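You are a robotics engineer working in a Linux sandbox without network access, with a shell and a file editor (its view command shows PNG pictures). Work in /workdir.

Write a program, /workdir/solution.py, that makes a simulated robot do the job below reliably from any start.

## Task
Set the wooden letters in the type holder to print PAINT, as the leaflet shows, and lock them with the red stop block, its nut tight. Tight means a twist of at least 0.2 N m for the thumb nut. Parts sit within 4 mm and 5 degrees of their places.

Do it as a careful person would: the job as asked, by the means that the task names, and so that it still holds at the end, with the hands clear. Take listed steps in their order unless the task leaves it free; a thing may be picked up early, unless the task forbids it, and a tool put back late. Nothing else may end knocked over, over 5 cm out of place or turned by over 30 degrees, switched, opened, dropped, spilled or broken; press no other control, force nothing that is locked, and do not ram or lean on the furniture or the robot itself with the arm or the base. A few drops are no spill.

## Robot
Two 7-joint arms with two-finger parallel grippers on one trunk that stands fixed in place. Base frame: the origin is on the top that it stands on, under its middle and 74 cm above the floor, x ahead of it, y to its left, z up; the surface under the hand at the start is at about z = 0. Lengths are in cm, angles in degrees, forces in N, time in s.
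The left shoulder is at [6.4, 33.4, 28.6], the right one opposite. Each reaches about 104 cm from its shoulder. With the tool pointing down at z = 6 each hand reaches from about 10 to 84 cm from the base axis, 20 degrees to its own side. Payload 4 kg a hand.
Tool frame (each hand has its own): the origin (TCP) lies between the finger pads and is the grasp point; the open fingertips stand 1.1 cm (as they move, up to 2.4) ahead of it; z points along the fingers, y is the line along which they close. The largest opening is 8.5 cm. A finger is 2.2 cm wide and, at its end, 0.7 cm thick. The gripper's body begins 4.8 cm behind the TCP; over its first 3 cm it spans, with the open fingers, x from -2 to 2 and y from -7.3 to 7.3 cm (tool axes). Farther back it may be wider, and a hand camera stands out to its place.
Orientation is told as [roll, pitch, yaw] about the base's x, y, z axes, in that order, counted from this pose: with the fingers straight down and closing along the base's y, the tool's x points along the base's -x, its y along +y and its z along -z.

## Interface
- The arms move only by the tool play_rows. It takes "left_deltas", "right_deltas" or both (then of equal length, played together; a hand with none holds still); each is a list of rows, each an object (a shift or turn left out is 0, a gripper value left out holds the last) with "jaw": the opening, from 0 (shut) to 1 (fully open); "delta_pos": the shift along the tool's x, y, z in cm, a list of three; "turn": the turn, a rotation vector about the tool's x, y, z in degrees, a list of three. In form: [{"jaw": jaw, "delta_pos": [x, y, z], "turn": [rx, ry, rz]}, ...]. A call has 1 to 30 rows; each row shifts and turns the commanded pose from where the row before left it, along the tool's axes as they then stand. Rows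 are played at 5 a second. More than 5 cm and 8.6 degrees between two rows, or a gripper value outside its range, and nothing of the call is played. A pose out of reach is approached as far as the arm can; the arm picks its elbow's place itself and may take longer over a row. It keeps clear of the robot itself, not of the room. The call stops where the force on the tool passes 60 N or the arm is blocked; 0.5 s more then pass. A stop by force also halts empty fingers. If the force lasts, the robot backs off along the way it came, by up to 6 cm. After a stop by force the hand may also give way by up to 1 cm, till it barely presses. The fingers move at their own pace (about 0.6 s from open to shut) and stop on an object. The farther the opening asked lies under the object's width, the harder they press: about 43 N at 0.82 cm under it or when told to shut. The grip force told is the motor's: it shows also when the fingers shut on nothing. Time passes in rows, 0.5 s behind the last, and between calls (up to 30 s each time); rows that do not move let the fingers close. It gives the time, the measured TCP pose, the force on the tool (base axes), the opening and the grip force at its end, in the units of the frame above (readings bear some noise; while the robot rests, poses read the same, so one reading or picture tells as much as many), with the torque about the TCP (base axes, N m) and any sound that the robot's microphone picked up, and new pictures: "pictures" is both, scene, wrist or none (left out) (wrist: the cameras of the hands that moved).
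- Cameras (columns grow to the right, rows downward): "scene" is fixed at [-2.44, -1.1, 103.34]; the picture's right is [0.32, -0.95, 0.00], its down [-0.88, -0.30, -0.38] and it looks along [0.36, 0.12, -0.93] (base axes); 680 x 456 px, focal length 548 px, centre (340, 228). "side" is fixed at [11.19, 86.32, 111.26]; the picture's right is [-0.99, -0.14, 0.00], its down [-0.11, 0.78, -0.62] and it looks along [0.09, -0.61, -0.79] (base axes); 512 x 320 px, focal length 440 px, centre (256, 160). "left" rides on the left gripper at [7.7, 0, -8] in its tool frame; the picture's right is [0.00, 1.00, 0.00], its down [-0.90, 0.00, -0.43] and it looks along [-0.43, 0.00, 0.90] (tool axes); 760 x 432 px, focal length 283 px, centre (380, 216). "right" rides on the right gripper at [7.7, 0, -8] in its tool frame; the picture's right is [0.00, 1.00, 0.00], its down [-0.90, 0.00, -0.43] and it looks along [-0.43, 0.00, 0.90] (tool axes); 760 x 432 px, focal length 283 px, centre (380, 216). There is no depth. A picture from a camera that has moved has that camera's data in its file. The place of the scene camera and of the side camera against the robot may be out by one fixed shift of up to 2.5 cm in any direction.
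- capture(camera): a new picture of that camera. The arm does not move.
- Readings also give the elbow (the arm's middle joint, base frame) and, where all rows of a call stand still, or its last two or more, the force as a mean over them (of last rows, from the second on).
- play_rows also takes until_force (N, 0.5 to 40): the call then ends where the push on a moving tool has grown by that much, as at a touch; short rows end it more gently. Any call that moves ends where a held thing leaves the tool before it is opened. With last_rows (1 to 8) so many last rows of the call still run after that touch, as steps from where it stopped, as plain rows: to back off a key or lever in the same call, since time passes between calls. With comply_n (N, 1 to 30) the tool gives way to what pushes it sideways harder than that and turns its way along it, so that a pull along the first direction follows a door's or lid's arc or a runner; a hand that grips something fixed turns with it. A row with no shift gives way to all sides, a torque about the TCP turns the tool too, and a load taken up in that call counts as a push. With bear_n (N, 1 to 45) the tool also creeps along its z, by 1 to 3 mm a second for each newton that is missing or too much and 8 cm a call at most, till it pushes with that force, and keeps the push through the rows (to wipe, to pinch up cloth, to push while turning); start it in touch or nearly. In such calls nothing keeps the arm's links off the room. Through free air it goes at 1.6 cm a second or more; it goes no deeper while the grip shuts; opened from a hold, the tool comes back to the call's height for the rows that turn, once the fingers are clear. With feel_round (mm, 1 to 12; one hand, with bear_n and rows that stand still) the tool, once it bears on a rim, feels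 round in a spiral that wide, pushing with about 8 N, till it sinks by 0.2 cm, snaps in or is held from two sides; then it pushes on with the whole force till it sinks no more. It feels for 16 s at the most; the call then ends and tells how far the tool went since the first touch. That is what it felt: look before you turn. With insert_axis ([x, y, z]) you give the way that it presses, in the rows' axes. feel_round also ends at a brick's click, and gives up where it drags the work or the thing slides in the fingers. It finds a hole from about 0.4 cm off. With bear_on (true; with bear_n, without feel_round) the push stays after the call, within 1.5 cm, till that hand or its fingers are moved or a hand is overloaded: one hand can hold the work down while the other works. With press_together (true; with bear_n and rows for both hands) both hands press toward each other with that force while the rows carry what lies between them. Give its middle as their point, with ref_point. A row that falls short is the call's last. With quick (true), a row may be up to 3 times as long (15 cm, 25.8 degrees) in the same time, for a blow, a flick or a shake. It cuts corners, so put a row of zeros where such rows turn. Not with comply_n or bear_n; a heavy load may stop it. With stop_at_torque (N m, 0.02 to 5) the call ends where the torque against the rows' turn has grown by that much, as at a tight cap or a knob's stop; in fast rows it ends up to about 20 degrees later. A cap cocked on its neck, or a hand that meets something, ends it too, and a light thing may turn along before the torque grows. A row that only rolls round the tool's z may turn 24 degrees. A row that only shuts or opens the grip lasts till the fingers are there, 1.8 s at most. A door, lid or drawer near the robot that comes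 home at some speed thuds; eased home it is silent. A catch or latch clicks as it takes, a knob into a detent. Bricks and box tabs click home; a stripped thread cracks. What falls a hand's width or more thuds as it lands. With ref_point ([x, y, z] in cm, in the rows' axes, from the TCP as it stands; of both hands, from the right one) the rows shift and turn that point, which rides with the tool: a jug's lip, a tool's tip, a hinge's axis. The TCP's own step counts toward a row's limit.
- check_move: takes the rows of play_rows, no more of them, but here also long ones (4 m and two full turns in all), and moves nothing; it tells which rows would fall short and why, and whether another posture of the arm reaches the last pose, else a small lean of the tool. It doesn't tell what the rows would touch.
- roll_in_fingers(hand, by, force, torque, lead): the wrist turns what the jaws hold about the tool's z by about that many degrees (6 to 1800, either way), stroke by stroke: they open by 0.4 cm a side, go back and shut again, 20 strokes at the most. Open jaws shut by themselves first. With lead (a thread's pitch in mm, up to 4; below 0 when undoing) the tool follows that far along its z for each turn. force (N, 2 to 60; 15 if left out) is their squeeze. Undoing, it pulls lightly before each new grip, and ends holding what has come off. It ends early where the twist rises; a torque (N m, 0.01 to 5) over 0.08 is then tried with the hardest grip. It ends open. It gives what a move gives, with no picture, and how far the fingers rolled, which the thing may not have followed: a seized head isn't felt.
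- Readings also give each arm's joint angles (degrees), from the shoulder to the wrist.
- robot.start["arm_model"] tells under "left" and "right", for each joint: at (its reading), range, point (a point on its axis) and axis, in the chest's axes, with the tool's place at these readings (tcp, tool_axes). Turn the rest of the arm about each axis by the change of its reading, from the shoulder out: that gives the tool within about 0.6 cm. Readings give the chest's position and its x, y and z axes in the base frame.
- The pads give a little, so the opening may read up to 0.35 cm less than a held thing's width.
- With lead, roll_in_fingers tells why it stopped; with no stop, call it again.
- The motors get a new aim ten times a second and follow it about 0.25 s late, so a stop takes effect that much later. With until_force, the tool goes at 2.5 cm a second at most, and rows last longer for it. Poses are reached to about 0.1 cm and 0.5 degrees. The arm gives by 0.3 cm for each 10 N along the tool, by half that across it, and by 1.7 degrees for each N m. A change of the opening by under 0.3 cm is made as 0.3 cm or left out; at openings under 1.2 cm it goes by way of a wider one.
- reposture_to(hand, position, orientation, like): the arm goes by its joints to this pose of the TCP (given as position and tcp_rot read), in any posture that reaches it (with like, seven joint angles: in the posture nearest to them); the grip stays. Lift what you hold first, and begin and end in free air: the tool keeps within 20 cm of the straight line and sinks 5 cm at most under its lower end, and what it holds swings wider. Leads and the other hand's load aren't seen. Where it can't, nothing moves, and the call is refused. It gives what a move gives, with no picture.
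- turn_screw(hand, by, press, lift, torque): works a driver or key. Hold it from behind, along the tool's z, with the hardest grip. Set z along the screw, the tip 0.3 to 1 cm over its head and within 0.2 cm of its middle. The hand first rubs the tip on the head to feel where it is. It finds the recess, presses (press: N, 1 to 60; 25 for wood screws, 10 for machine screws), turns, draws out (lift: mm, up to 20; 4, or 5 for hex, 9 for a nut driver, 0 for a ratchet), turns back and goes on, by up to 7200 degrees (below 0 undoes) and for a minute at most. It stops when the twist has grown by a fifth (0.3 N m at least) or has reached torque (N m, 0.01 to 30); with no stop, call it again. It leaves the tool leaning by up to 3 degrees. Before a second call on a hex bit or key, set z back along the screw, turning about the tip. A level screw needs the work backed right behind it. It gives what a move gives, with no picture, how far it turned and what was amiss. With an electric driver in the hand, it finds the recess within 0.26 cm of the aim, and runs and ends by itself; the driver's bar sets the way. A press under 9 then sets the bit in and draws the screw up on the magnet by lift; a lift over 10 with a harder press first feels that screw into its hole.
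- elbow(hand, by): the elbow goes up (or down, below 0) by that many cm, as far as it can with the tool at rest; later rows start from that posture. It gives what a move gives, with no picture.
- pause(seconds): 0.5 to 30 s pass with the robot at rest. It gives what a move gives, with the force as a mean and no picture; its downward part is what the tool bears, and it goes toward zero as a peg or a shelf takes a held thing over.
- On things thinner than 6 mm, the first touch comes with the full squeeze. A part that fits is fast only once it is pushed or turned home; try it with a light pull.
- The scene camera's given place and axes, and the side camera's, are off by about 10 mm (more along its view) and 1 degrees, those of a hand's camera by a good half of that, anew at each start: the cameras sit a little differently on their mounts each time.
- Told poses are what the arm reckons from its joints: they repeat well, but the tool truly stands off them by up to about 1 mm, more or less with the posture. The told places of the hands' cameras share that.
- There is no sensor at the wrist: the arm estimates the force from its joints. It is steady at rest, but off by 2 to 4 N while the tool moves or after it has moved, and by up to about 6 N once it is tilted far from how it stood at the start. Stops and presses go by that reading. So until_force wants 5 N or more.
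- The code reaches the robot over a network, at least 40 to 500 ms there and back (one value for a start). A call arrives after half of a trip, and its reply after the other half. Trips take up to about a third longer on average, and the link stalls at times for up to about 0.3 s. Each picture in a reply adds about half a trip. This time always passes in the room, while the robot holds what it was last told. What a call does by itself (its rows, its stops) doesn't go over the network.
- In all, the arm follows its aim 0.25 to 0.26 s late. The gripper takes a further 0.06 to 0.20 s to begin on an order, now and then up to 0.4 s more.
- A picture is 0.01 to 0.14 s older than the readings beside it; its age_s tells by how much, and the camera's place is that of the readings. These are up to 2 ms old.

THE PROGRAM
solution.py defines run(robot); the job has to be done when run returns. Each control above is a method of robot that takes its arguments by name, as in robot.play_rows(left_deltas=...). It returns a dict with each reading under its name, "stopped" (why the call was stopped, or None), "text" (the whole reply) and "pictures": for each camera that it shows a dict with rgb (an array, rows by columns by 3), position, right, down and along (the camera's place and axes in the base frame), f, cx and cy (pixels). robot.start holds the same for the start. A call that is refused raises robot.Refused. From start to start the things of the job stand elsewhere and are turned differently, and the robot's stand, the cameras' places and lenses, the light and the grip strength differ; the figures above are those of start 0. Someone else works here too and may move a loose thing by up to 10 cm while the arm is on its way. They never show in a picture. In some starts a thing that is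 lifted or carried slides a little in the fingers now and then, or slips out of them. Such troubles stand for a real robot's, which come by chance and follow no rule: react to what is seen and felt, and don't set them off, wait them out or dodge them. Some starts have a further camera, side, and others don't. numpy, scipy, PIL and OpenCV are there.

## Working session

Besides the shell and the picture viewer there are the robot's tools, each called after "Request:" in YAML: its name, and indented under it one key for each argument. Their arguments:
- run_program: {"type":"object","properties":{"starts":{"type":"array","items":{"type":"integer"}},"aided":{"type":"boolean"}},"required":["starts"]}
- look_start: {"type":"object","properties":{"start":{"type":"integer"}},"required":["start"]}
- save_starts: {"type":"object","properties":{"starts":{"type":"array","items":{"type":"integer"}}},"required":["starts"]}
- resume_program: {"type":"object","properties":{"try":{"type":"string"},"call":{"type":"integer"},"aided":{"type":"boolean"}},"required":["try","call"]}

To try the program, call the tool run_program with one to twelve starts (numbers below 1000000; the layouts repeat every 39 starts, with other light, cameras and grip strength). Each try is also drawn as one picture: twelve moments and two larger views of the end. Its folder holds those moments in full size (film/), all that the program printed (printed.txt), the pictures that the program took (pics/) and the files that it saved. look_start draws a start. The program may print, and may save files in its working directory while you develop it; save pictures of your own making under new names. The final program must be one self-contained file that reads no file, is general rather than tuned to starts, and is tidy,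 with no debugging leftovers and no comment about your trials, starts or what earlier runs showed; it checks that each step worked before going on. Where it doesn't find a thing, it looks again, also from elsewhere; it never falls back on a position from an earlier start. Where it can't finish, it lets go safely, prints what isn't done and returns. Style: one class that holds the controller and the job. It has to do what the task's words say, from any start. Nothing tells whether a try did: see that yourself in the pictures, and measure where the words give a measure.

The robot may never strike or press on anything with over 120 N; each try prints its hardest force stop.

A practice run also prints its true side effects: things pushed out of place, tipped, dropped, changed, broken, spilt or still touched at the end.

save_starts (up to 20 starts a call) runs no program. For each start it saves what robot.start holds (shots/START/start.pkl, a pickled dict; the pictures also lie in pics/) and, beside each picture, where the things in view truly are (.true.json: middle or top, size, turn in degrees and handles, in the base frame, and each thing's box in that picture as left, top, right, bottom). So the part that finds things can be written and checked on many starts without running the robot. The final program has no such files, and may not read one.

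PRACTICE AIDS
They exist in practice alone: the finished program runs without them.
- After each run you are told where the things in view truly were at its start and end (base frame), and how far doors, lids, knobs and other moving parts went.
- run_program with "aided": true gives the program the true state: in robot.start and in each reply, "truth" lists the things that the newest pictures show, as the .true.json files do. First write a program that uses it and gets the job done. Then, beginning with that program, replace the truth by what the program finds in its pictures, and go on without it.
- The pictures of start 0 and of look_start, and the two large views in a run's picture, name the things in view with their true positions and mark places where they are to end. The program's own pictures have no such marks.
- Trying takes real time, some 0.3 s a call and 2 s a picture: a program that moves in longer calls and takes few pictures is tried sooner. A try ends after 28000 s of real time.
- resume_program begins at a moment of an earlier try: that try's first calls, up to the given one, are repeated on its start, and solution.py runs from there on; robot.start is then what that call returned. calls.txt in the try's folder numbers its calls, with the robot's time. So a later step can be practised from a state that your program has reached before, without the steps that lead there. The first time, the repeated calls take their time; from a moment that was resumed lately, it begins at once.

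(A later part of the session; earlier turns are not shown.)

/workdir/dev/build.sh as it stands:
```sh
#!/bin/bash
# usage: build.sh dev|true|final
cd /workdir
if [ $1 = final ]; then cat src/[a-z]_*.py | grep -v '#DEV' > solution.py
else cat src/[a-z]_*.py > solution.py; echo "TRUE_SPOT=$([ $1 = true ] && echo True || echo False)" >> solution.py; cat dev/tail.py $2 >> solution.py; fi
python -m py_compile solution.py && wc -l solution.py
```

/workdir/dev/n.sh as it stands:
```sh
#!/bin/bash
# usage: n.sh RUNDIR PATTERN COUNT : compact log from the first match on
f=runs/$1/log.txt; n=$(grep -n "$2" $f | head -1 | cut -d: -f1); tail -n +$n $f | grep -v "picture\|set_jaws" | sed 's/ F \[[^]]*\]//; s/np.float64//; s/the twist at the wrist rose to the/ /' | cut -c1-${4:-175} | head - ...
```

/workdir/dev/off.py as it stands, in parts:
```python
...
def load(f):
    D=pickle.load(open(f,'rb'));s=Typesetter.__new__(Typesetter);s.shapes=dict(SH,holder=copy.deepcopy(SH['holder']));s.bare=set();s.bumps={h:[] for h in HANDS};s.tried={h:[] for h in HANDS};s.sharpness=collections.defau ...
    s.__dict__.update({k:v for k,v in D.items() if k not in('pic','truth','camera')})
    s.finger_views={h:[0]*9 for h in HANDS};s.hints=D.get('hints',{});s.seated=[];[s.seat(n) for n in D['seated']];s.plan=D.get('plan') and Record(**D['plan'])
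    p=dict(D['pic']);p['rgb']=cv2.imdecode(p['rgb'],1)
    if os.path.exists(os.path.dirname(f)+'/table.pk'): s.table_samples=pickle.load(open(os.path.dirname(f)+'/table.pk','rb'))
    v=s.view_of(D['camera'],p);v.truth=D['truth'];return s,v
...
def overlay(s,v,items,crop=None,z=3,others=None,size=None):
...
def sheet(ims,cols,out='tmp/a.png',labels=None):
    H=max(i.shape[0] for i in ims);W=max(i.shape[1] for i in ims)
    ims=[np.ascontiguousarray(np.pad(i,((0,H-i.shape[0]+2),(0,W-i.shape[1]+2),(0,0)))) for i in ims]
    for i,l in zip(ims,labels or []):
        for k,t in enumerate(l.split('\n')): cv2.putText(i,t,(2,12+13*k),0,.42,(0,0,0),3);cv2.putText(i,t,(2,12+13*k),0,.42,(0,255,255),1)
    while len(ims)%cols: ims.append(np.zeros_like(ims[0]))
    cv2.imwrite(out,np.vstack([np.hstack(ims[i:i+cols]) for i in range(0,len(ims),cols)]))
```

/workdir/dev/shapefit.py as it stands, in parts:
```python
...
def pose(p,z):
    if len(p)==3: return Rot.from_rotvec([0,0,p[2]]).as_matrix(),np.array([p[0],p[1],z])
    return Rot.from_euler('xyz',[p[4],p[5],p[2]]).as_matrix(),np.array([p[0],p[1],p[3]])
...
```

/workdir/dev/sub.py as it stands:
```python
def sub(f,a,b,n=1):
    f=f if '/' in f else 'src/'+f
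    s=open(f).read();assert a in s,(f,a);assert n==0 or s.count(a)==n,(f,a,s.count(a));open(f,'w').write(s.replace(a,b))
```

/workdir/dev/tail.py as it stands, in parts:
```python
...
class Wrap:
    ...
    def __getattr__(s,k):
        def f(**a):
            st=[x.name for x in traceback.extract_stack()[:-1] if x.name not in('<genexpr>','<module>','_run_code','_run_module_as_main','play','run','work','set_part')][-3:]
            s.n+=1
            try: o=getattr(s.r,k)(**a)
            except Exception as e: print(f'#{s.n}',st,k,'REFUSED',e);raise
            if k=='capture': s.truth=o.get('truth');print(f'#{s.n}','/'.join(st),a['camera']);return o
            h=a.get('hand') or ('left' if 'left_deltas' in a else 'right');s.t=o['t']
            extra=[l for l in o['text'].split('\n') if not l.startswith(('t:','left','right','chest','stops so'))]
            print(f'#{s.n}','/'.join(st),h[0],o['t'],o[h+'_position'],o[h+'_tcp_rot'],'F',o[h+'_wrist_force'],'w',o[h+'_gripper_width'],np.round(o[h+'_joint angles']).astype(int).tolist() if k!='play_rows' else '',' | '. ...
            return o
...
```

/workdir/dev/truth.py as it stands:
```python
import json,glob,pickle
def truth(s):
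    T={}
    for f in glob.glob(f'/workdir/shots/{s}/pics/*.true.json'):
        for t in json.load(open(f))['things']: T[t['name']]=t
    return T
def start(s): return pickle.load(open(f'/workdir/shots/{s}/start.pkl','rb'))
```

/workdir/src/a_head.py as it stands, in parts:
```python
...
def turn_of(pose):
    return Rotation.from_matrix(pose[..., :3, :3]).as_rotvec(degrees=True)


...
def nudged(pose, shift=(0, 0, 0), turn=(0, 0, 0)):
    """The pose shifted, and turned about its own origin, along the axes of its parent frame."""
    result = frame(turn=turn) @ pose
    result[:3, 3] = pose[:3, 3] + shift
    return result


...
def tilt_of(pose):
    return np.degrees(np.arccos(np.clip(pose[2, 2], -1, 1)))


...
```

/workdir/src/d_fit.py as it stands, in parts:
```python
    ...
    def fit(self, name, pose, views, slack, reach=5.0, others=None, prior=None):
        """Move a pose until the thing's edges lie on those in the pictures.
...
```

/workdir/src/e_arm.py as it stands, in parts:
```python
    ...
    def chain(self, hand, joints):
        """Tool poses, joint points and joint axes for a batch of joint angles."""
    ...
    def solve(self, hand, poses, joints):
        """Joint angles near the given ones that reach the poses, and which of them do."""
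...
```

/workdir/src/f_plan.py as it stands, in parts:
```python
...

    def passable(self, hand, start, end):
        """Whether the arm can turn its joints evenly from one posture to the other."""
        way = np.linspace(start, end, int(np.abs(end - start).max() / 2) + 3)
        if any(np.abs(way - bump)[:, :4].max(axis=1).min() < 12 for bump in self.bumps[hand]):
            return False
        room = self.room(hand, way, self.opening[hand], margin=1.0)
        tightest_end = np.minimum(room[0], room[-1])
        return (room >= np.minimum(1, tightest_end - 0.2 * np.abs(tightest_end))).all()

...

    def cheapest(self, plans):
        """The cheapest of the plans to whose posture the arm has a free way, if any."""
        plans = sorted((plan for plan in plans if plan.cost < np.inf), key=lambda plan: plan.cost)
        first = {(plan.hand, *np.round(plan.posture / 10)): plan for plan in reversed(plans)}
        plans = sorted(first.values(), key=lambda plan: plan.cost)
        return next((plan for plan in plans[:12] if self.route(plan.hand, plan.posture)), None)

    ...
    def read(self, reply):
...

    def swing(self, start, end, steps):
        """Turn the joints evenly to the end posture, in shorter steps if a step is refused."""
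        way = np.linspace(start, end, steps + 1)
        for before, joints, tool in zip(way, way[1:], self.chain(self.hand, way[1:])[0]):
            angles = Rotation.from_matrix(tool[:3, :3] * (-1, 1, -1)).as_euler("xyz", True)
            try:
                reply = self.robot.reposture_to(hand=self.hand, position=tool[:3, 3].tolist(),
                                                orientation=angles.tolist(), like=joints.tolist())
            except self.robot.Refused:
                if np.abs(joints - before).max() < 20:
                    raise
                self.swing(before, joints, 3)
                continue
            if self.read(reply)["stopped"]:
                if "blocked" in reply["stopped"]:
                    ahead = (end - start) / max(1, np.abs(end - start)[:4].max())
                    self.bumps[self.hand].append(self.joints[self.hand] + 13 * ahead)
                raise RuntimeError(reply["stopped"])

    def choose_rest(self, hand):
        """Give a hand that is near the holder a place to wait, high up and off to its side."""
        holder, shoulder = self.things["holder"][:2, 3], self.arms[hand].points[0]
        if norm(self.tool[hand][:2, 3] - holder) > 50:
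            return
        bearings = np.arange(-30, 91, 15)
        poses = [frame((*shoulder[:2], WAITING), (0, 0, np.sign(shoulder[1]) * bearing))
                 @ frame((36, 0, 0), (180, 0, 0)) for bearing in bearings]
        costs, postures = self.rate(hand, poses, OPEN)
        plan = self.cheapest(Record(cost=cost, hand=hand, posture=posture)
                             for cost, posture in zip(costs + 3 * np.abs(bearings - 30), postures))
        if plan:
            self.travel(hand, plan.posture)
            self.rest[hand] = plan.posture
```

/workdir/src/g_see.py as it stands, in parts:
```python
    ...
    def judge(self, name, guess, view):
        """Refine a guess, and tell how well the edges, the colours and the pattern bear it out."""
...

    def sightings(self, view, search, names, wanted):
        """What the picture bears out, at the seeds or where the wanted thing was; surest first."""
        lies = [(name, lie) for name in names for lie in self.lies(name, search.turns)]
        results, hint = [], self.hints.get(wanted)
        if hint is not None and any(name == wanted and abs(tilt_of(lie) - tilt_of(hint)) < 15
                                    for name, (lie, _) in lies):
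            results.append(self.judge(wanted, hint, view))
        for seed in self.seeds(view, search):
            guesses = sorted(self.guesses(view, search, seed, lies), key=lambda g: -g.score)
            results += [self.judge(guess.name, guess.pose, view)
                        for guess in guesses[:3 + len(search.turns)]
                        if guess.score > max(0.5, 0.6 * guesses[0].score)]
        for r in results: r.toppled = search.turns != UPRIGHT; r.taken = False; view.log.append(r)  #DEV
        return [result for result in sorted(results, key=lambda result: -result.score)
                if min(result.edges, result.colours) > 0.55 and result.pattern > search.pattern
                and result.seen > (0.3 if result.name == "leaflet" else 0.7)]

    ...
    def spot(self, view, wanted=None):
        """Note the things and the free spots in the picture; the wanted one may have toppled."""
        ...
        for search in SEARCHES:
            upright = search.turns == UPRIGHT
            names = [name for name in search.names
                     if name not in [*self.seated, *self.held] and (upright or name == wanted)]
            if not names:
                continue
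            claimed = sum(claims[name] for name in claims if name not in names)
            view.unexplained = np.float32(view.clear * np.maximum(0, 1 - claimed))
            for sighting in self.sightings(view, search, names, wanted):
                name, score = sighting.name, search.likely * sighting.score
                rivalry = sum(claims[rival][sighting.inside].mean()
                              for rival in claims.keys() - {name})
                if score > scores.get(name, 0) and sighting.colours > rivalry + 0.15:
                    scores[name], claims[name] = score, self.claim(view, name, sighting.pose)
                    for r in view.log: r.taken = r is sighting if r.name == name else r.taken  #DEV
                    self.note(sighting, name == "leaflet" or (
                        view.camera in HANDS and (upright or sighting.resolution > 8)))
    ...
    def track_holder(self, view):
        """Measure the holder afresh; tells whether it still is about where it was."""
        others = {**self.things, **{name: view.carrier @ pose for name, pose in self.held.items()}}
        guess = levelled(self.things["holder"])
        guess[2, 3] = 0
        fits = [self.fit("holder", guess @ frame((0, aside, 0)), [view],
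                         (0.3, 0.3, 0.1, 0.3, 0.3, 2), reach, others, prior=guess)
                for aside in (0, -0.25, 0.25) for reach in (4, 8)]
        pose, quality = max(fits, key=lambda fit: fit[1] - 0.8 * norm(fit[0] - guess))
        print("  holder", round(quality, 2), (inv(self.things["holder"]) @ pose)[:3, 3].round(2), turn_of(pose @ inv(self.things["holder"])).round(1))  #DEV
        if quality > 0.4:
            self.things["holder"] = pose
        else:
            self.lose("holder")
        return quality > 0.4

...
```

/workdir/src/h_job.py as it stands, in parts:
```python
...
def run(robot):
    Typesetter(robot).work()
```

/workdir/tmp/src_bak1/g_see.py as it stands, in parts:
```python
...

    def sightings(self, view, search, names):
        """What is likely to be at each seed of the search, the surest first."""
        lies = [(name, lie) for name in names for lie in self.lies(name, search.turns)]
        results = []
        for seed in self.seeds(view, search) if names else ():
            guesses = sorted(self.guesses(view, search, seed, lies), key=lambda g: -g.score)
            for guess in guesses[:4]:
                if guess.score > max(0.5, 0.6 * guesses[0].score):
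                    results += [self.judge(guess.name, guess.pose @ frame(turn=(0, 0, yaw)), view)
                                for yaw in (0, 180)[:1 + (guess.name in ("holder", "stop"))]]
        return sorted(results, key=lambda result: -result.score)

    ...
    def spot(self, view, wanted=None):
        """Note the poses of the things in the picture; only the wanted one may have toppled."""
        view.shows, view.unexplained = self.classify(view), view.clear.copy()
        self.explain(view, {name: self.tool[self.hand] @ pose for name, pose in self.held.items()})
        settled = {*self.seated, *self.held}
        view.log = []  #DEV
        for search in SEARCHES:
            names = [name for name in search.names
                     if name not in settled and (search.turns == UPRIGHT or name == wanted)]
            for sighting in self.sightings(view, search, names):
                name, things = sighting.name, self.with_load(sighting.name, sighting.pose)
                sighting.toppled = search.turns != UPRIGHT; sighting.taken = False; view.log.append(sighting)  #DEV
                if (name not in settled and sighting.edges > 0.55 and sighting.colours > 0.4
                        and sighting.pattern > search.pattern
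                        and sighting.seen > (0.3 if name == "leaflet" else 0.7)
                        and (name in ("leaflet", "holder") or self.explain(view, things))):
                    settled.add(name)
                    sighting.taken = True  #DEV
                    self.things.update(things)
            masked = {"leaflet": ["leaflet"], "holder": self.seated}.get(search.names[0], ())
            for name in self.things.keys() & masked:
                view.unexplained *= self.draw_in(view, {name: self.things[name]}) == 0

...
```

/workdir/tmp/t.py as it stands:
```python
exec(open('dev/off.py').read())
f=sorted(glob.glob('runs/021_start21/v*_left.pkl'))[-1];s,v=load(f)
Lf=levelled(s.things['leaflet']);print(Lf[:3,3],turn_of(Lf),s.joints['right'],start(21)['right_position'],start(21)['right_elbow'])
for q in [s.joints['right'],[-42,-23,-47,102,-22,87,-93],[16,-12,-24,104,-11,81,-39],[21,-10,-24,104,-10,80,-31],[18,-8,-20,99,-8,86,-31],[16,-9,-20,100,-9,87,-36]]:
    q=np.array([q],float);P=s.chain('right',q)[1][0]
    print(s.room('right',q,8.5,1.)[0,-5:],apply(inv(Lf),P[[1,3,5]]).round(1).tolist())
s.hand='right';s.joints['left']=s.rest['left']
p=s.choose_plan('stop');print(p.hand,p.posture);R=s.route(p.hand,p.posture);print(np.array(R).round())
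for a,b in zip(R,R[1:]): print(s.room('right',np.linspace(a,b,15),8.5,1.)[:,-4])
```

```bash
cd /workdir && cat > tmp/e.py <<'E'
exec(open('dev/sub.py').read())
s=open('src/f_plan.py').read();i=s.index('    def passable(');j=s.index('    def cheapest(')
s=s[:i]+'''    def roomy(self, hand, way):
        """Which postures of a series have the room wanted, or nearly that of its ends."""
        room = self.room(hand, way, self.opening[hand], margin=1.0)
        tightest_end = np.minimum(room[0], room[-1])
        return (room >= np.minimum(1, tightest_end - 0.2 * np.abs(tightest_end))).all(axis=1)

    def passable(self, hand, start, end):
        """Whether the arm can turn its joints evenly from one posture to the other."""
        way = np.linspace(start, end, int(np.abs(end - start).max() / 2) + 3)
        return (all(np.abs(way - bump)[:, :4].max(axis=1).min() > 8 for bump in self.bumps[hand])
                and self.roomy(hand, way).all())

    def route(self, hand, goal):
        """The shortest series of postures that takes the arm safely to the goal, if any."""
        ends = np.array([self.joints[hand], goal])
        shifts = (0, 0, 6), (0, 0, 15), (0, 0, 28), (-18, 0, 0)
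        shifted = [nudged(tool, shift) for tool in self.chain(hand, ends)[0] for shift in shifts]
        nearby, reached = self.solve(hand, np.array(shifted), ends.repeat(len(shifts), axis=0))
        drawn_in = [(end[0], 0, 0, 105, 0, 75, end[6]) for end in ends]
        stops = np.array([ends[0], *drawn_in, *nearby[reached], goal])
        stops = stops[self.roomy(hand, stops)]
        routes = [[0, *via, -1] for count in range(5)
                  for via in itertools.permutations(range(1, len(stops) - 1), count)]
        routes.sort(key=lambda way: (np.abs(np.diff(stops[way], axis=0)).max(axis=1) + 20).sum())
        passable = functools.cache(lambda a, b: self.passable(hand, stops[a], stops[b]))
        return next((list(stops[way]) for way in routes if all(map(passable, way, way[1:]))), None)

'''+s[j:]
i=s.index('    def swing(');j=s.index('    def choose_rest(')
s=s[:i]+'''    def reposture(self, joints):
        """Send the arm to a posture; gives the reason if it was stopped."""
        tool = self.chain(self.hand, joints)[0][0]
        angles = Rotation.from_matrix(tool[:3, :3] * (-1, 1, -1)).as_euler("xyz", degrees=True)
        reply = self.robot.reposture_to(hand=self.hand, position=tool[:3, 3].tolist(),
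                                        orientation=angles.tolist(), like=joints.tolist())
        return self.read(reply)["stopped"]

    def swing(self, start, end, steps):
        """Turn the joints evenly to the end posture, in shorter steps if a step is refused."""
        way = np.linspace(start, end, steps + 1)
        for before, joints in zip(way, way[1:]):
            try:
                stopped = self.reposture(joints)
            except self.robot.Refused:
                if np.abs(joints - before).max() < 20:
                    raise
                self.swing(before, joints, 3)
                continue
            if stopped and "blocked" in stopped:
                ahead = (end - start) / max(1, np.abs(end - start)[:4].max())
                self.bumps[self.hand].append(self.joints[self.hand] + 9 * ahead)
                self.reposture(before)
            if stopped:
                raise RuntimeError(stopped)

'''+s[j:]
open('src/f_plan.py','w').write(s)
E
python tmp/e.py; python tmp/t.py | tail -7; sed -i "s/'play','run','work'/'play','reposture','run','work'/" dev/tail.py; dev/n.sh 021_start36 "plan N" 12 150; echo;  grep -B22 "A doesn't go" runs/021_start36/log.txt | grep -v "picture\|set_jaws" | cut -c1-200
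```

```text
[ 6.23 -1.07  4.37  9.29 13.2 ] [[73.8, -2.6, 28.1], [80.6, -5.9, 69.5], [49.3, -5.1, 66.8]]
[ 5.56 -1.2   4.37  9.23 14.07] [[73.8, -2.7, 28.1], [79.1, -5.6, 69.7], [48.0, -1.1, 68.9]]
[ 5.37 -1.11  4.37  9.12 14.36] [[73.8, -2.7, 28.1], [79.6, -6.1, 69.6], [48.7, -0.6, 68.7]]
left [  1.06  23.35  -1.1  128.91  -0.7   49.79  -0.95]
[[-30.   7.  -0.  95.   0.  78.   0.]
 [  1.  23.  -1. 129.  -1.  50.  -1.]]
[-1.66 -1.62 -1.58 -1.54 -1.48 -1.43 -1.37 -1.3  -1.23 -1.15 -1.07 -0.98 -0.89 -0.79 -0.69]
  plan N 0.7 s ('left', 690, (4.8), False)
#48 travel/travel/swing r 143.8 [46.62, -23.04, 21.9] [-0.1, -4.3, 120.8] w 5.67 [21, 21, 14, 98, -10, 63, -62] 
#49 travel/travel/swing r 147.7 [37.27, -51.02, 33.06] [-0.1, 0.0, 150.0] w 5.67 [-28, 7, 3, 94, 0, 78, 1] 
#50 approach/travel/swing l 154.2 [54.76, 22.62, 12.18] [-0.6, -0.2, -78.9] w 8.53 [12, 37, 1, 91, -1, 53, -112] 
  spot N 3.8 s N:0.2 E:0.3 I:0.2 missed ['holder', 'A', 'P', 'stop', 'nut', 'L', 'leaflet']
  plan N 0.6 s ('left', 341, (4.8), False)
#53 straddle/glide l 161.3 [54.58, 22.36, 6.39] [0.4, -0.5, -78.9] w 5.72  
  close N 0.01 [54.61 22.37 -0.  ] 0.0 [-0.02 -0.   -0.03] [-0.3  0.7 -0. ]
Setback: the N is no longer where it was
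#55 recover/release/glide l 163.3 [54.52, 22.53, 13.47] [0.5, -0.6, -78.9] w 5.72  
  plan N 0.6 s ('left', 491, (4.8), False)
#56 approach/travel/swing l 164.8 [54.54, 22.52, 12.22] [0.4, -0.5, -78.9] w 5.72 [12, 36, 0, 92, -1, 51, -112] 

  spot A 4.2 s holder:1.0 A:0.1 E:9.3/t5 L:26.5 missed ['P', 'stop', 'nut', 'leaflet']
  plan A 0.5 s ('left', 345, np.float64(4.8), False)
#103 straddle/glide l 256.2 [20.34, 3.31, 6.43] [0.5, -1.5, 83.9] F [1.2, 0.4, 1.7] w 5.67  
  close A 0.75 [20.27  3.41 -0.  ] 0.0 [ 0.05  0.02 -0.07] [ 0.4 -1.5 -0.1]
#105 straddle/glide l 257.3 [20.24, 3.24, 5.39] [-0.1, -0.1, 83.4] F [1.5, 1.7, 1.7] w 5.67  
#106 straddle/glide l 259.7 [20.3, 3.4, 3.3] [-0.1, -0.1, 83.4] F [0.0, -0.8, 0.5] w 5.67  
#108 take/rise/glide l 262.2 [20.23, 3.44, 8.72] [-0.1, -0.1, 83.9] F [0.4, 0.0, -0.6] w 4.81  
#109 carry/travel/swing l 264.6 [34.17, -6.65, 8.69] [-0.1, 0.1, 89.5] F [1.2, 1.2, 0.5] w 4.81 [54, 38, -1, 96, 1, 46, 35] 
  held A 0.83 [0.06 0.01 0.04] [ 0.  -2.1  0.1]
  holder 0.58 [-0.01  0.06  0.03] [0.  0.1 0.3]
#111 insert/lower/glide l 266.8 [34.18, -6.72, 5.8] [0.0, 1.6, 90.1] F [-0.2, 0.5, 1.3] w 4.81  
  held A 0.88 [-0.01  0.01  0.  ] [ 0.  -0.1  0.1]
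  holder 0.5 [ 0.02  0.01 -0.03] [ 0. -0.  0.]
#113 insert/glide l 268.5 [34.28, -6.7, 5.58] [0.1, 2.1, 90.0] F [0.1, 0.0, -0.1] w 4.81  
#114 insert/glide l 270.6 [34.21, -6.68, 5.17] [0.0, 2.1, 90.1] F [1.3, 0.1, 1.8] w 4.81  stopped in row 7 (left hand): touch
#115 insert l 287.8 [34.55, -6.64, 5.15] [-0.2, 1.8, 89.3] F [0.0, 3.7, 9.7] w 4.81  the left tool went since the first touch: [0.31, 0.08, -0.02]
#116 insert l 304.6 [34.02, -6.35, 5.12] [-0.3, 2.5, 90.0] F [-0.6, -2.0, 7.0] w 4.81  the left tool went since the first touch: [-0.52, 0.3, 0.01]
Setback: the A doesn't go into the channel
```

```bash
cd /workdir && cat > tmp/t.py <<'E'
exec(open('dev/off.py').read())
ims=[]
s,v=load(f'runs/021_start36/v101_left.pkl');H=s.things['holder'];s.spot(v,'A');v.log.append(s.judge('holder',H,v));v.log[-1].taken=None
for r in v.log:
    if r.name=='holder' or r.taken: print(' ',r.name,r.taken,r.pose[:3,3],turn_of(r.pose),'e%.2f c%.2f p%.2f s%.2f res%.0f sc%.1f'%(r.edges,r.colours,r.pattern,r.seen,r.resolution,r.score))
ims.append(overlay(s,v,[(r.name,r.pose) for r in v.log if r.taken],z=2,size=760))
for f in ('021_start36/v112_left','019_start31/v021_left'):
    s,v=load(glob.glob(f'runs/{f}.pkl')[0]) if glob.glob(f'runs/{f}.pkl') else (None,None)
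    if s: s.track_holder(v);ims.append(overlay(s,v,[('holder',s.things['holder'])],z=2,size=760))
sheet(ims,2)
E
python tmp/t.py; sed -n 30,38p runs/019_start31/log.txt | cut -c1-100
```

```text
  holder True [34.14 -6.49 -0.02] [  0.07  -0.04 -90.46] e0.63 c0.67 p0.29 s0.78 res11 sc88.6
  holder False [32.37 -7.55 -0.03] [   0.04    0.04 -102.39] e0.15 c0.53 p0.05 s0.76 res12 sc-63.0
  A True [20.26  3.46  0.07] [  1.     1.44 -96.28] e0.86 c0.85 p0.93 s1.00 res13 sc99.0
  E True [30.72 19.55  0.18] [ -4.2   -3.68 -92.35] e0.56 c0.75 p0.51 s1.00 res9 sc31.2
  L True [41.21 -5.3   0.08] [ -2.5   -1.63 179.34] e0.64 c0.79 p0.55 s0.72 res10 sc61.7
  holder None [33.05 -6.47 -0.08] [  0.14   0.16 -90.24] e0.87 c0.79 p0.85 s0.78 res12 sc247.4
  holder 0.5 [ 0.02  0.01 -0.03] [ 0. -0.  0.]
#18 take/rise/glide l 73.9 [41.68, 2.18, 8.81] [0.0, -0.1, -174.2] F [-0.6, -1.5, 0.1] w 4.8  
#19 carry/travel/swing l 79.1 [32.48, 3.07, 8.42] [-0.3, 0.0, 92.5] F [0.2, -0.2, 0.3] w 4.8 [47, 31
#20 lower/aim/picture left
  held T 0.85 [-0.05  0.01  0.13] [ 0. -3. -0.]
  holder 0.48 [-0.    0.19  0.02] [0.1 0.1 0.2]
#21 insert/lower/glide l 81.1 [32.75, 3.18, 5.77] [0.1, 2.8, 92.9] F [1.0, -0.2, 0.8] w 4.8  
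#22 lower/aim/picture left
  held T 0.87 [-0.01  0.01 -0.01] [-0.  -0.5  0. ]
  holder 0.47 [0.   0.02 0.03] [-0. -0. -0.]
```

View /workdir/tmp/a.png

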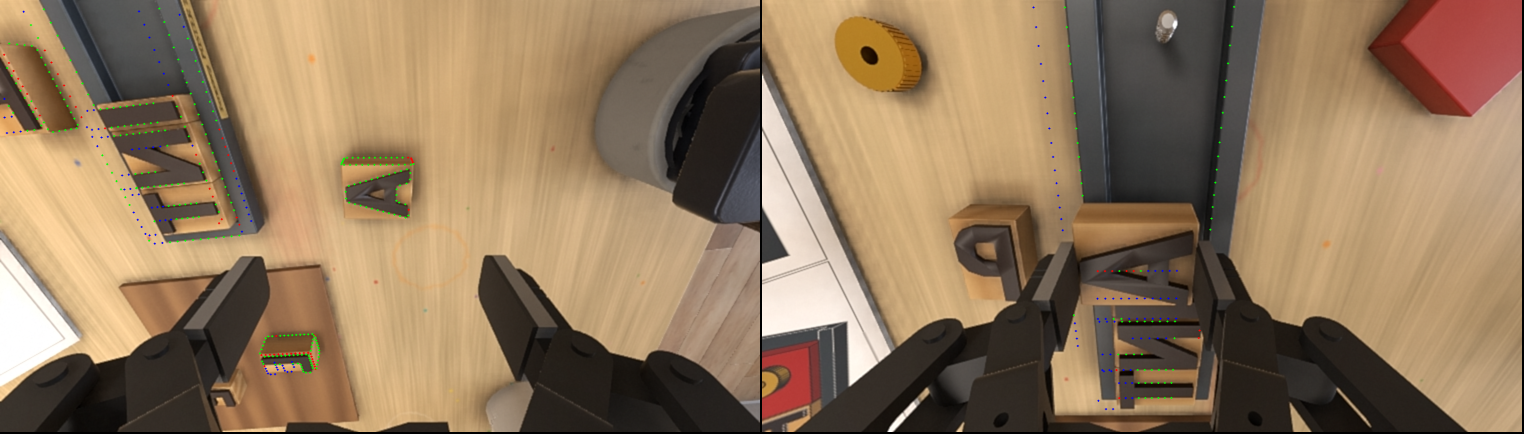

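```bash
cd /workdir && cat > tmp/e.py <<'E'
exec(open('dev/sub.py').read())
sub('g_see.py','''    def sightings(self, view, search, names, wanted):
        """What the picture bears out, at the seeds or where the wanted thing was; surest first."""
''','''    def sightings(self, view, search, names):
        """What the picture bears out, where things last were or at seeds; the surest first."""
''')
sub('g_see.py','''        results, hint = [], self.hints.get(wanted)
        if hint is not None and any(name == wanted and abs(tilt_of(lie) - tilt_of(hint)) < 15
                                    for name, (lie, _) in lies):
            results.append(self.judge(wanted, hint, view))
''','''        results = [self.judge(thing, pose, view)
                   for thing, pose in {**self.hints, **self.things}.items()
                   if any(name == thing and abs(tilt_of(lie) - tilt_of(pose)) < 15
                          for name, (lie, _) in lies)]
''')
sub('g_see.py','self.sightings(view, search, names, wanted):','self.sightings(view, search, names):')
sub('g_see.py','''                for aside in (0, -0.25, 0.25) for reach in (4, 8)]
        pose, quality = max(fits, key=lambda fit: fit[1] - 0.8 * norm(fit[0] - guess))
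''','''                for aside in (0, -0.25, 0.25, -1, 1) for reach in (4, 8)]
        pose, quality = max(fits, key=lambda fit: fit[1] - 0.25 * np.tanh(3 * norm(fit[0] - guess)))
''')
E
python tmp/e.py; python tmp/t.py; python dev/want.py runs/019_start29 runs/020_start36 runs/021_start27 runs/021_start36 runs/021_start38
```

```text
  holder True [33.05 -6.47 -0.08] [  0.14   0.16 -90.24] e0.87 c0.79 p0.85 s0.78 res12 sc247.4
  holder False [34.14 -6.49 -0.02] [  0.07  -0.04 -90.46] e0.63 c0.67 p0.29 s0.78 res11 sc88.6
  holder False [32.37 -7.55 -0.03] [   0.04    0.04 -102.39] e0.15 c0.53 p0.05 s0.76 res12 sc-63.0
  A True [20.26  3.46  0.07] [  1.     1.44 -96.28] e0.86 c0.85 p0.93 s1.00 res13 sc99.0
  E True [30.72 19.55  0.18] [ -4.2   -3.68 -92.35] e0.56 c0.75 p0.51 s1.00 res9 sc31.2
  L True [41.21 -5.3   0.08] [ -2.5   -1.63 179.34] e0.64 c0.79 p0.55 s0.72 res10 sc61.7
  holder None [33.05 -6.47 -0.08] [  0.14   0.16 -90.24] e0.87 c0.79 p0.85 s0.78 res12 sc247.4
  holder 0.75 [-0.03 -1.09 -0.08] [ 0.1 -0.1 -0. ]
Counter({'ok': 411, 'WRONG': 16, 'rej': 1, 'miss': 1}) dt 2.107021872937063 4.94632962499999
```

View /workdir/tmp/a.png

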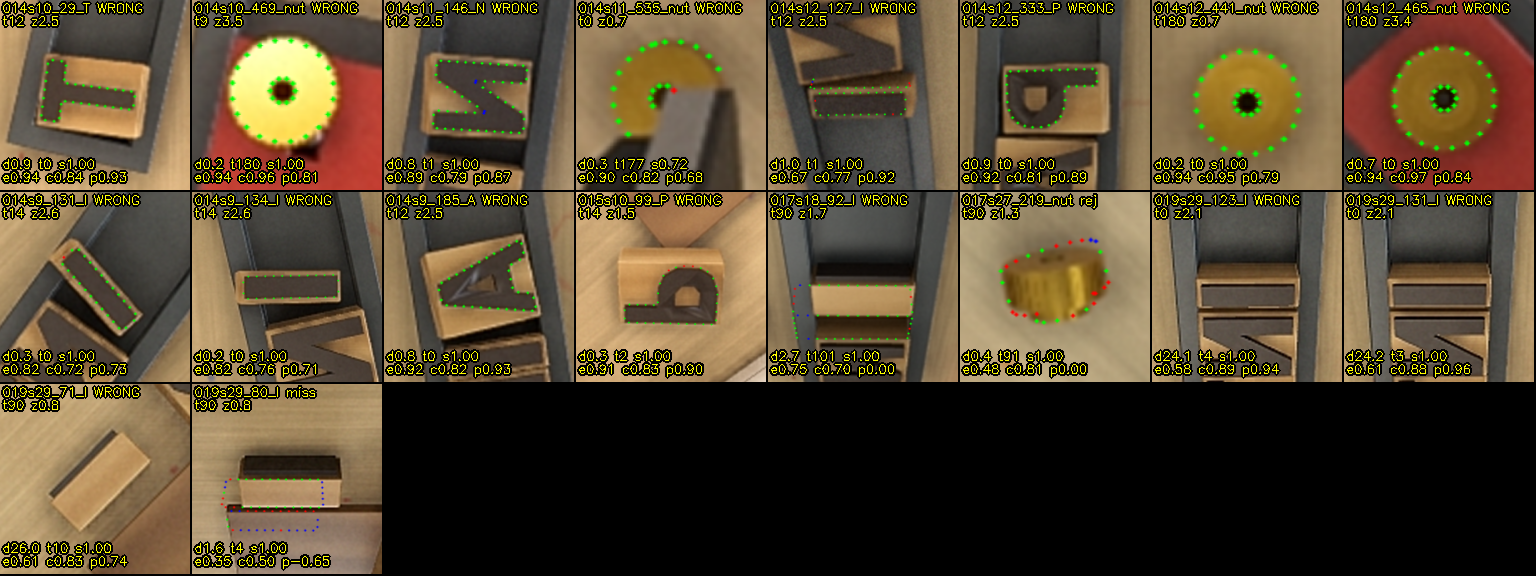

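```bash
cd /workdir && dev/build.sh dev
```

```text
1510 solution.py
```

Request:
run_program:
  starts: [60,61,64,63,39,40,41,42,43,44]
  aided: true

```text
start 60: the program ran to its end; ended at 780 s after 200 calls; force stops 0; side effects: none; picture: runs/022_start60/film.png
truly, at the start (base frame, cm): type holder middle [50.3, 27.2, 1.7], turned -132.0 degrees; letter t block middle [76.0, 52.7, 1.8], turned 179.0 degrees; letter n block middle [42.7, 42.5, 1.2], turned -130.0 degrees; letter i block middle [85.3, 53.6, 1.2], turned 97.0 degrees; letter a block middle [55.0, 69.4, 1.2], turned -39.0 degrees; letter p block middle [64.2, 37.5, 1.8], turned 96.0 degrees; stop block middle [21.8, 31.6, 0.9], turned -91.0 degrees; thumb nut middle [31.8, 34.5, 0.7], turned -71.0 degrees; letter l block middle [63.2, 48.4, 1.8], turned -137.0 degrees; letter board middle [68.2, 47.0, 0.3], turned -135.0 degrees; stop block board middle [31.3, 10.7, 0.3], turned -156.0 degrees
truly, at the end (base frame, cm): type holder middle [50.3, 27.2, 1.7], turned -132.0 degrees; letter t block middle [56.6, 34.0, 2.1], turned -132.0 degrees; letter n block middle [54.2, 31.4, 2.1], turned -132.0 degrees; letter i block middle [52.4, 29.5, 2.1], turned 48.0 degrees; letter a block middle [50.5, 27.5, 2.1], turned -132.0 degrees; letter p block middle [48.2, 24.8, 2.1], turned -132.0 degrees; stop block middle [45.1, 21.4, 1.8], turned -132.0 degrees; thumb nut middle [44.4, 20.6, 3.4], turned -110.0 degrees; letter l block middle [63.2, 48.4, 1.8], turned -137.0 degrees
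PAINT is set and locked. cpu 274

start 61: the program ran to its end; ended at 715 s after 177 calls; force stops 0; side effects: none; picture: runs/022_start61/film.png
truly, at the start (base frame, cm): type holder middle [35.4, -10.0, 1.7], turned -94.0 degrees; letter t block middle [56.4, 25.3, 1.2], turned -22.0 degrees; letter n block middle [36.8, 7.6, 1.8], turned -62.0 degrees; letter i block middle [16.2, 19.5, 1.2], turned 12.0 degrees; letter a block middle [45.4, -20.2, 1.2], turned 110.0 degrees; letter p block middle [23.6, -4.3, 1.2], turned 130.0 degrees; stop block middle [39.1, -39.0, 1.5], turned 162.0 degrees; thumb nut middle [27.2, -16.8, 0.7], turned -4.0 degrees; poster type leaflet middle [60.0, -10.5, 13.3], turned -89.0 degrees; letter e block middle [39.4, 18.1, 1.8], turned -93.0 degrees; letter l block middle [30.5, 13.9, 1.8], turned -92.0 degrees; letter board middle [35.0, 16.5, 0.3], turned -90.0 degrees; stop block board middle [35.0, -37.5, 0.3], turned -90.0 degrees
truly, at the end (base frame, cm): type holder middle [35.5, -9.2, 1.7], turned -94.0 degrees; letter t block middle [36.2, 0.1, 2.1], turned -94.0 degrees; letter n block middle [35.9, -3.5, 2.1], turned -94.0 degrees; letter i block middle [35.7, -6.1, 2.1], turned -94.0 degrees; letter a block middle [35.5, -8.8, 2.1], turned -94.0 degrees; letter p block middle [35.2, -12.4, 2.1], turned -94.0 degrees; stop block middle [34.9, -17.0, 1.8], turned -94.0 degrees; thumb nut middle [34.8, -18.0, 3.4], turned -57.0 degrees; purple painting shirt middle [37.0, 59.1, 0.6], its own corners (two of the hem, then the upper outer ends) [[20.3, 36.0, 0.8], [53.6, 36.0, 0.3], [62.2, 70.5, 0.3], [11.8, 70.5, 0.8]], the middle of its top edge [37.0, 79.4, 0.6], 100% lying open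; orange painting shirt middle [33.0, 59.1, 0.2], its own corners (two of the hem, then the upper outer ends) [[16.3, 36.0, 0.2], [49.7, 36.0, 0.2], [58.2, 70.6, 0.2], [7.8, 70.6, 0.3]], the middle of its top edge [33.0, 79.4, 0.2], 100% lying open; stop block board middle [35.0, -37.5, 0.3], turned -90.0 degrees
PAINT is set and locked. cpu 259

start 64: the simulator could not run this start; take another

start 63: the program ran to its end; ended at 787 s after 208 calls; force stops 0; side effects: none; picture: runs/022_start63/film.png
truly, at the start (base frame, cm): type holder middle [33.8, -18.5, 1.7], turned -81.0 degrees; letter t block middle [14.7, 26.8, 1.2], turned 29.0 degrees; letter n block middle [19.1, 3.0, 1.2], turned 170.0 degrees; letter i block middle [31.4, 3.6, 1.8], turned 144.0 degrees; letter a block middle [30.7, 27.8, 1.2], turned 172.0 degrees; letter p block middle [30.8, 14.6, 1.8], turned 55.0 degrees; stop block middle [29.9, -36.1, 1.4], turned 13.0 degrees; thumb nut middle [46.2, -54.7, 0.7], turned -174.0 degrees; poster type leaflet middle [57.5, -14.8, 13.3], turned -93.0 degrees; stop block board middle [35.5, -41.6, 0.3], turned -90.0 degrees; letter e block middle [39.4, 13.1, 1.8], turned -93.0 degrees; letter board middle [35.0, 11.5, 0.3], turned -90.0 degrees; letter l block middle [30.5, 8.9, 1.8], turned -92.0 degrees
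truly, at the end (base frame, cm): type holder middle [33.8, -18.5, 1.7], turned -81.0 degrees; letter t block middle [32.3, -9.3, 2.1], turned -81.0 degrees; letter n block middle [32.9, -12.8, 2.1], turned 99.0 degrees; letter i block middle [33.3, -15.4, 2.1], turned 99.0 degrees; letter a block middle [33.8, -18.1, 2.1], turned -81.0 degrees; letter p block middle [34.3, -21.7, 2.1], turned -81.0 degrees; stop block middle [35.1, -26.2, 1.8], turned -81.0 degrees; thumb nut middle [35.2, -27.2, 3.4], turned -144.0 degrees; poster type leaflet middle [57.5, -14.8, 13.3], turned -93.0 degrees; stop block board middle [35.5, -41.6, 0.3], turned -90.0 degrees; letter e block middle [39.4, 13.1, 1.8], turned -93.0 degrees; letter board middle [35.0, 11.5, 0.3], turned -90.0 degrees; letter l block middle [30.5, 8.9, 1.8], turned -92.0 degrees
T isn't properly in the fingers | Setback: stopped (right hand): the held thing left the tool; | Setback: stopped (left hand): the held thing left the tool;  | PAINT is set and locked. cpu 259

start 39: the simulator could not run this start; take another

start 40: the simulator could not run this start; take another

start 41: the program ran to its end; ended at 724 s after 178 calls; force stops 0; side effects: none; picture: runs/022_start41/film.png
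truly, at the start (base frame, cm): type holder middle [32.9, -6.5, 1.7], turned -73.0 degrees; letter t block middle [31.2, 29.6, 1.8], turned 69.0 degrees; letter n block middle [23.5, 37.4, 1.2], turned 125.0 degrees; letter i block middle [45.0, 10.4, 1.6], turned 57.0 degrees; letter a block middle [24.0, 13.7, 1.5], turned 16.0 degrees; letter p block middle [47.4, 1.8, 1.2], turned -36.0 degrees; stop block middle [40.5, -44.7, 0.9], turned -138.0 degrees; thumb nut middle [45.3, -20.3, 0.7], turned 94.0 degrees; letter e block middle [39.4, 23.1, 1.8], turned -93.0 degrees; poster type leaflet middle [61.5, -8.3, 13.3], turned -89.0 degrees; letter board middle [35.0, 21.5, 0.3], turned -90.0 degrees; letter l block middle [30.5, 18.9, 1.8], turned -92.0 degrees; stop block board middle [35.0, -32.5, 0.3], turned -90.0 degrees
truly, at the end (base frame, cm): type holder middle [32.9, -6.5, 1.7], turned -73.0 degrees; letter t block middle [30.2, 2.4, 2.1], turned -73.0 degrees; letter n block middle [31.2, -1.0, 2.1], turned 107.0 degrees; letter i block middle [32.0, -3.5, 2.1], turned 107.0 degrees; letter a block middle [32.8, -6.1, 2.1], turned -73.0 degrees; letter p block middle [33.8, -9.6, 2.1], turned -73.0 degrees; stop block middle [35.2, -14.0, 1.8], turned -73.0 degrees; thumb nut middle [35.5, -14.9, 3.4], turned 157.0 degrees; purple painting shirt middle [37.0, 64.1, 0.6], its own corners (two of the hem, then the upper outer ends) [[20.3, 41.0, 0.8], [53.6, 41.0, 0.3], [62.2, 75.5, 0.3], [11.8, 75.5, 0.8]], the middle of its top edge [37.0, 84.4, 0.6], 100% lying open; orange painting shirt middle [33.0, 64.1, 0.2], its own corners (two of the hem, then the upper outer ends) [[16.3, 41.0, 0.2], [49.7, 41.0, 0.2], [58.2, 75.6, 0.2], [7.8, 75.6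, 0.3]], the middle of its top edge [33.0, 84.4, 0.2], 100% lying open; stop block board middle [35.0, -32.5, 0.3], turned -90.0 degrees; letter e block middle [39.4, 23.1, 1.8], turned -93.0 degrees; pink rag middle [25.9, -79.7, 1.8], its own corners [[25.5, -83.4, 0.1], [30.3, -71.7, 0.3], [28.6, -74.4, 2.5], [19.4, -90.8, 0.1]], 29% lying open; letter board middle [35.0, 21.5, 0.3], turned -90.0 degrees
A isn't properly in the fingers | PAINT is set and locked. cpu 241

start 42: the simulator could not run this start; take another

start 43: the program ran to its end; ended at 700 s after 181 calls; force stops 0; side effects: none; picture: runs/022_start43/film.png
truly, at the start (base frame, cm): type holder middle [31.6, -6.1, 1.7], turned -82.0 degrees; letter t block middle [15.9, 21.8, 1.2], turned -113.0 degrees; letter n block middle [50.8, 35.3, 1.2], turned -128.0 degrees; letter i block middle [32.6, 12.5, 1.8], turned -48.0 degrees; letter a block middle [18.9, -7.9, 1.2], turned 79.0 degrees; letter p block middle [16.4, 9.7, 1.2], turned -120.0 degrees; stop block middle [35.9, -30.0, 1.5], turned -95.0 degrees; thumb nut middle [39.7, -9.6, 0.7], turned 180.0 degrees; poster type leaflet middle [52.8, -8.7, 13.3], turned -89.0 degrees; letter e block middle [35.0, 23.9, 1.8], turned -94.0 degrees; stop block board middle [30.4, -33.0, 0.3], turned -111.0 degrees; letter board middle [30.5, 22.4, 0.3], turned -91.0 degrees; letter l block middle [26.0, 19.9, 1.8], turned -93.0 degrees
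truly, at the end (base frame, cm): type holder middle [31.6, -6.0, 1.7], turned -82.0 degrees; letter t block middle [30.3, 3.2, 2.1], turned -82.0 degrees; letter n block middle [30.8, -0.3, 2.1], turned 98.0 degrees; letter i block middle [31.1, -2.9, 2.1], turned -82.0 degrees; letter a block middle [31.5, -5.7, 2.1], turned -82.0 degrees; letter p block middle [32.0, -9.2, 2.1], turned -82.0 degrees; stop block middle [32.6, -13.8, 1.8], turned -82.0 degrees; thumb nut middle [32.8, -14.7, 3.4], turned -158.0 degrees; purple painting shirt middle [32.0, 64.1, 0.6], its own corners (two of the hem, then the upper outer ends) [[15.3, 41.0, 0.8], [48.6, 41.0, 0.3], [57.1, 75.5, 0.3], [6.8, 75.5, 0.8]], the middle of its top edge [32.0, 84.4, 0.6], 100% lying open; orange painting shirt middle [28.0, 64.1, 0.2], its own corners (two of the hem, then the upper outer ends) [[11.3, 41.0, 0.2], [44.6, 41.0, 0.2], [53.2, 75.6, 0.2], [2.7, 75.6, 0.3]], the middle of its top edge [28.0, 84.4, 0.2], 100% lying open; stop block board middle [30.4, -33.0, 0.3], turned -111.0 degrees; letter e block middle [35.0, 23.9, 1.8], turned -94.0 degrees; letter board middle [30.5, 22.4, 0.3], turned -91.0 degrees
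Setback: stopped (left hand): the held thing left the tool;  | PAINT is set and locked. cpu 242

start 44: the program ran to its end; ended at 972 s after 269 calls; force stops 0; side effects: none; picture: runs/022_start44/film.png
truly, at the start (base frame, cm): type holder middle [22.5, -3.1, 1.7], turned -74.0 degrees; letter t block middle [25.4, 43.0, 1.2], turned 3.0 degrees; letter n block middle [35.3, 37.9, 1.6], turned -36.0 degrees; letter i block middle [19.0, 40.2, 0.8], turned -145.0 degrees; letter a block middle [27.7, 19.8, 1.8], turned -7.0 degrees; letter p block middle [9.6, 12.0, 1.2], turned 14.0 degrees; stop block middle [35.2, 7.2, 0.9], turned -97.0 degrees; thumb nut middle [23.4, -43.1, 0.7], turned 128.0 degrees; poster type leaflet middle [51.4, -0.5, 13.3], turned -91.0 degrees; letter e block middle [29.4, 28.1, 1.8], turned -93.0 degrees; letter l block middle [20.5, 23.9, 1.8], turned -92.0 degrees; letter board middle [25.0, 26.5, 0.3], turned -90.0 degrees; purple painting shirt middle [27.0, 69.1, 0.6], its own corners (two of the hem, then the upper outer ends) [[10.3, 46.0, 0.8], [43.6, 46.0, 0.3], [52.2, 80.5, 0.3], [1.8, 80.5, 0.8]], the middle of its top edge [27.0, 89.4, 0.6], 100% lying open
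truly, at the end (base frame, cm): type holder middle [22.1, -2.0, 1.7], turned -74.0 degrees; letter t block middle [19.5, 7.0, 2.1], turned -74.0 degrees; letter n block middle [20.5, 3.5, 2.1], turned -74.0 degrees; letter i block middle [21.2, 1.0, 2.1], turned -74.0 degrees; letter a block middle [22.0, -1.6, 2.1], turned -74.0 degrees; letter p block middle [23.0, -5.1, 2.1], turned -74.0 degrees; stop block middle [24.3, -9.5, 1.8], turned -74.0 degrees; thumb nut middle [24.6, -10.4, 3.4], turned 155.0 degrees; stop block board middle [25.2, -26.6, 0.3], turned -92.0 degrees; letter e block middle [29.4, 28.1, 1.8], turned -93.0 degrees; pink rag middle [15.9, -74.7, 1.8], its own corners [[15.5, -78.4, 0.1], [20.3, -66.7, 0.3], [18.6, -69.4, 2.5], [9.4, -85.8, 0.1]], 29% lying open
holder has moved | I isn't properly in the fingers | Setback: stopped (left hand): the held thing left the tool;  | A isn't properly in the fingers | PAINT is set and locked. cpu 310
```

```bash
cd /workdir; ls -d runs/022*; ls runs/022_start39 2>/dev/null | head -3; grep -h "  spot\|  plan" runs/022_start41/log.txt | cut -c1-60 | head -24 | tr '\n' ';'; cat > tmp/t.py <<'E'
exec(open('dev/off.py').read())
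import cProfile,pstats,re
L=open('runs/022_start41/log.txt').read();m=re.findall(r'#(\d+) approach/picture (\w+)',L)[1]
s,v=load(f'runs/022_start41/v{int(m[0]):03d}_{m[1]}.pkl')
cProfile.run("s.spot(v,'N')",'tmp/p');pstats.Stats('tmp/p').sort_stats('cumtime').print_stats(14)
E
python tmp/t.py | tail -22 | cut -c1-130
```

```text
runs/022_start39
runs/022_start40
runs/022_start41
runs/022_start42
runs/022_start43
runs/022_start44
runs/022_start60
runs/022_start61
runs/022_start63
runs/022_start64
pics
printed.txt
solution.py
  spot None 3.2 s leaflet: holder:0.9 stop:0.9 A:0.7/t5 N:0.;  spot None 3.7 s leaflet: holder:0.0 stop:0.0 E:0.4 P:0.1 L;  spot None 2.9 s leaflet: P:0.0 I:0.1/t8 E:0.1 nut:0.1 miss;  spot None 4.1 s leaflet: holder:0.9 stop:0.7 N:0.5 nut:0.5;  spot None 3.5 s leaflet: P:0.1 E:0.1 I:0.3 nut:0.1 missed ;  spot None 3.4 s leaflet: holder:0.0 stop:0.0 P:0.1 L:0.4 E;  spot None 3.9 s leaflet: holder:0.9 stop:0.9 A:0.7/t5 T:0.;  spot None 2.6 s leaflet: holder:0.1 L:0.2 I:0.0/t9 A:0.1/t;  spot T 2.2 s A:0.1/t7 N:0.1 E:0.1 I:0.1/t13 T:0.1 L:0.1 mi;  plan T 0.6 s ('left', 639, np.float64(4.8), False);  spot T 2.5 s T:0.0 E:0.1 N:0.0 missed ['holder', 'I', 'A',;  plan T 0.5 s ('left', 477, np.float64(4.8), False);  plan N 0.7 s ('right', 942, np.float64(4.8), False);  spot N 2.3 s N:0.0 missed ['holder', 'I', 'A', 'P', 'stop';  plan N 0.7 s ('right', 628, np.float64(4.8), False);  plan I 0.8 s ('right', 498, np.float64(4.8), False);  spot I 4.6 s leaflet: holder:0.1 E:0.2 L:0.2 I:0.1/t12 P:0;  plan I 0.8 s ('right', 357, np.float64(4.8), False);  plan A 0.6 s ('right', 482, np.float64(4.8), False);  spot A 3.3 s holder:0.1 A:0.0/t9 L:0.2 E:0.4 missed ['P', ;  plan A 0.6 s ('right', 348, np.float64(4.8), False);  spot A 2.5 s E:0.2 L:0.1 A:0.2 missed ['holder',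 'P', 'sto;  plan A 0.5 s ('right', 614, np.float64(4.8), False);  spot A 3.4 s holder:0.2 A:0.0/t8 E:0.2 L:0.2 missed ['P', ;         462373 function calls (462348 primitive calls) in 2.049 seconds

   Ordered by: cumulative time
   List reduced from 318 to 14 due to restriction <14>

   ncalls  tottime  percall  cumtime  percall filename:lineno(function)
        1    0.000    0.000    2.049    2.049 {built-in method builtins.exec}
        1    0.000    0.000    2.049    2.049 <string>:1(<module>)
        1    0.011    0.011    2.049    2.049 <string>:974(spot)
        7    0.002    0.000    1.922    0.275 <string>:943(sightings)
       51    0.131    0.003    0.905    0.018 <string>:908(judge)
      158    0.001    0.000    0.710    0.004 {built-in method builtins.max}
      102    0.001    0.000    0.710    0.007 <string>:922(<genexpr>)
       51    0.041    0.001    0.707    0.014 <string>:420(fit)
     1094    0.002    0.000    0.682    0.001 {built-in method builtins.sorted}
       78    0.025    0.000    0.680    0.009 <string>:874(guesses)
      357    0.096    0.000    0.495    0.001 <string>:369(match_edges)
        7    0.007    0.001    0.331    0.047 <string>:867(seeds)
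    96/79    0.029    0.000    0.298    0.004 {built-in method builtins.sum}
        8    0.045    0.006    0.278    0.035 <string>:858(ground)
```

```bash
cd /workdir && cat runs/022_start39/printed.txt | tail -20 | cut -c1-200; ls runs/022_start39/pics | wc -l; for s in 40 42 64; do ls runs/022_start$s/pics | wc -l; done; ls -la --time-style=full-iso runs/022_start{39,40,42,64,41}/printed.txt; for r in 022_start41 021_start31; do awk '/^  spot/{a+=$3} /^  plan/{b+=$3} END{print a,b}' runs/$r/log.txt; done; grep -v "picture\|set_jaws" runs/022_start41/log.txt | sed -n 25,45p | cut -c1-60; nproc; uptime
```

```text
44
40
54
46
-rw-r--r-- 1 agent agent  0 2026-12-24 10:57:20.139886042 +0000 runs/022_start39/printed.txt
-rw-r--r-- 1 agent agent  0 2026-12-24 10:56:59.576289131 +0000 runs/022_start40/printed.txt
-rw-r--r-- 1 agent agent 67 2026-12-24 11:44:28.129555268 +0000 runs/022_start41/printed.txt
-rw-r--r-- 1 agent agent  0 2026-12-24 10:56:59.766532572 +0000 runs/022_start42/printed.txt
-rw-r--r-- 1 agent agent  0 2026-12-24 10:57:17.516299817 +0000 runs/022_start64/printed.txt
53.3 12
48.1 10.5
#21 take/rise/glide l 78.3 [31.19, 29.65, 9.3] [-0.2, 0.0, 6
#22 carry/travel/swing l 85.6 [33.91, 17.14, 8.69] [-0.2, -1
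#23 carry/travel/swing l 92.5 [30.3, 1.66, 8.59] [-0.1, 0.2,
  held T 0.91 [-0.07 -0.    0.18] [-0.  -1.5  0. ]
  holder 0.76 [0.1 0.1 0. ] [-0.  -0.   0.1]
#25 insert/lower/glide l 95.0 [30.45, 1.62, 5.91] [0.3, 1.3,
  held T 0.89 [-0.01  0.    0.02] [0.  0.2 0. ]
  holder 0.76 [ 0.01  0.01 -0.02] [-0.1 -0.  -0. ]
#27 insert/glide l 97.1 [30.33, 1.65, 5.55] [0.1, 0.9, -72.8
#28 insert/glide l 100.0 [30.43, 1.6, 4.35] [0.0, 0.8, -72.9
#29 insert/glide l 102.9 [30.28, 2.19, 4.36] [-0.1, 0.9, -73
#31 insert/release/glide l 106.5 [30.28, 2.29, 11.16] [0.0, 
  holder 0.94 [-0.02  0.    0.04] [0.2 0.  0. ]
  sits T 0.89 [ 0.04  0.04 -0.  ] [-0. -0.  0.]
  plan N 0.7 s ('right', 942, np.float64(4.8), False)
#33 travel/travel/swing l 112.4 [43.85, 24.0, 21.41] [-1.0, 
#34 travel/travel/swing l 117.0 [37.2, 51.02, 33.02] [0.2, 0
#35 approach/travel/swing r 150.0 [57.62, -10.85, 26.15] [-2
#36 approach/travel/swing r 166.2 [24.9, 35.68, 12.2] [-1.1,
  spot N 2.3 s N:0.0 missed ['holder', 'I', 'A', 'P', 'stop'
  plan N 0.7 s ('right', 628, np.float64(4.8), False)
2
 11:50:37 up  7:45,  0 users,  load average: 0.64, 1.29, 6.76
```

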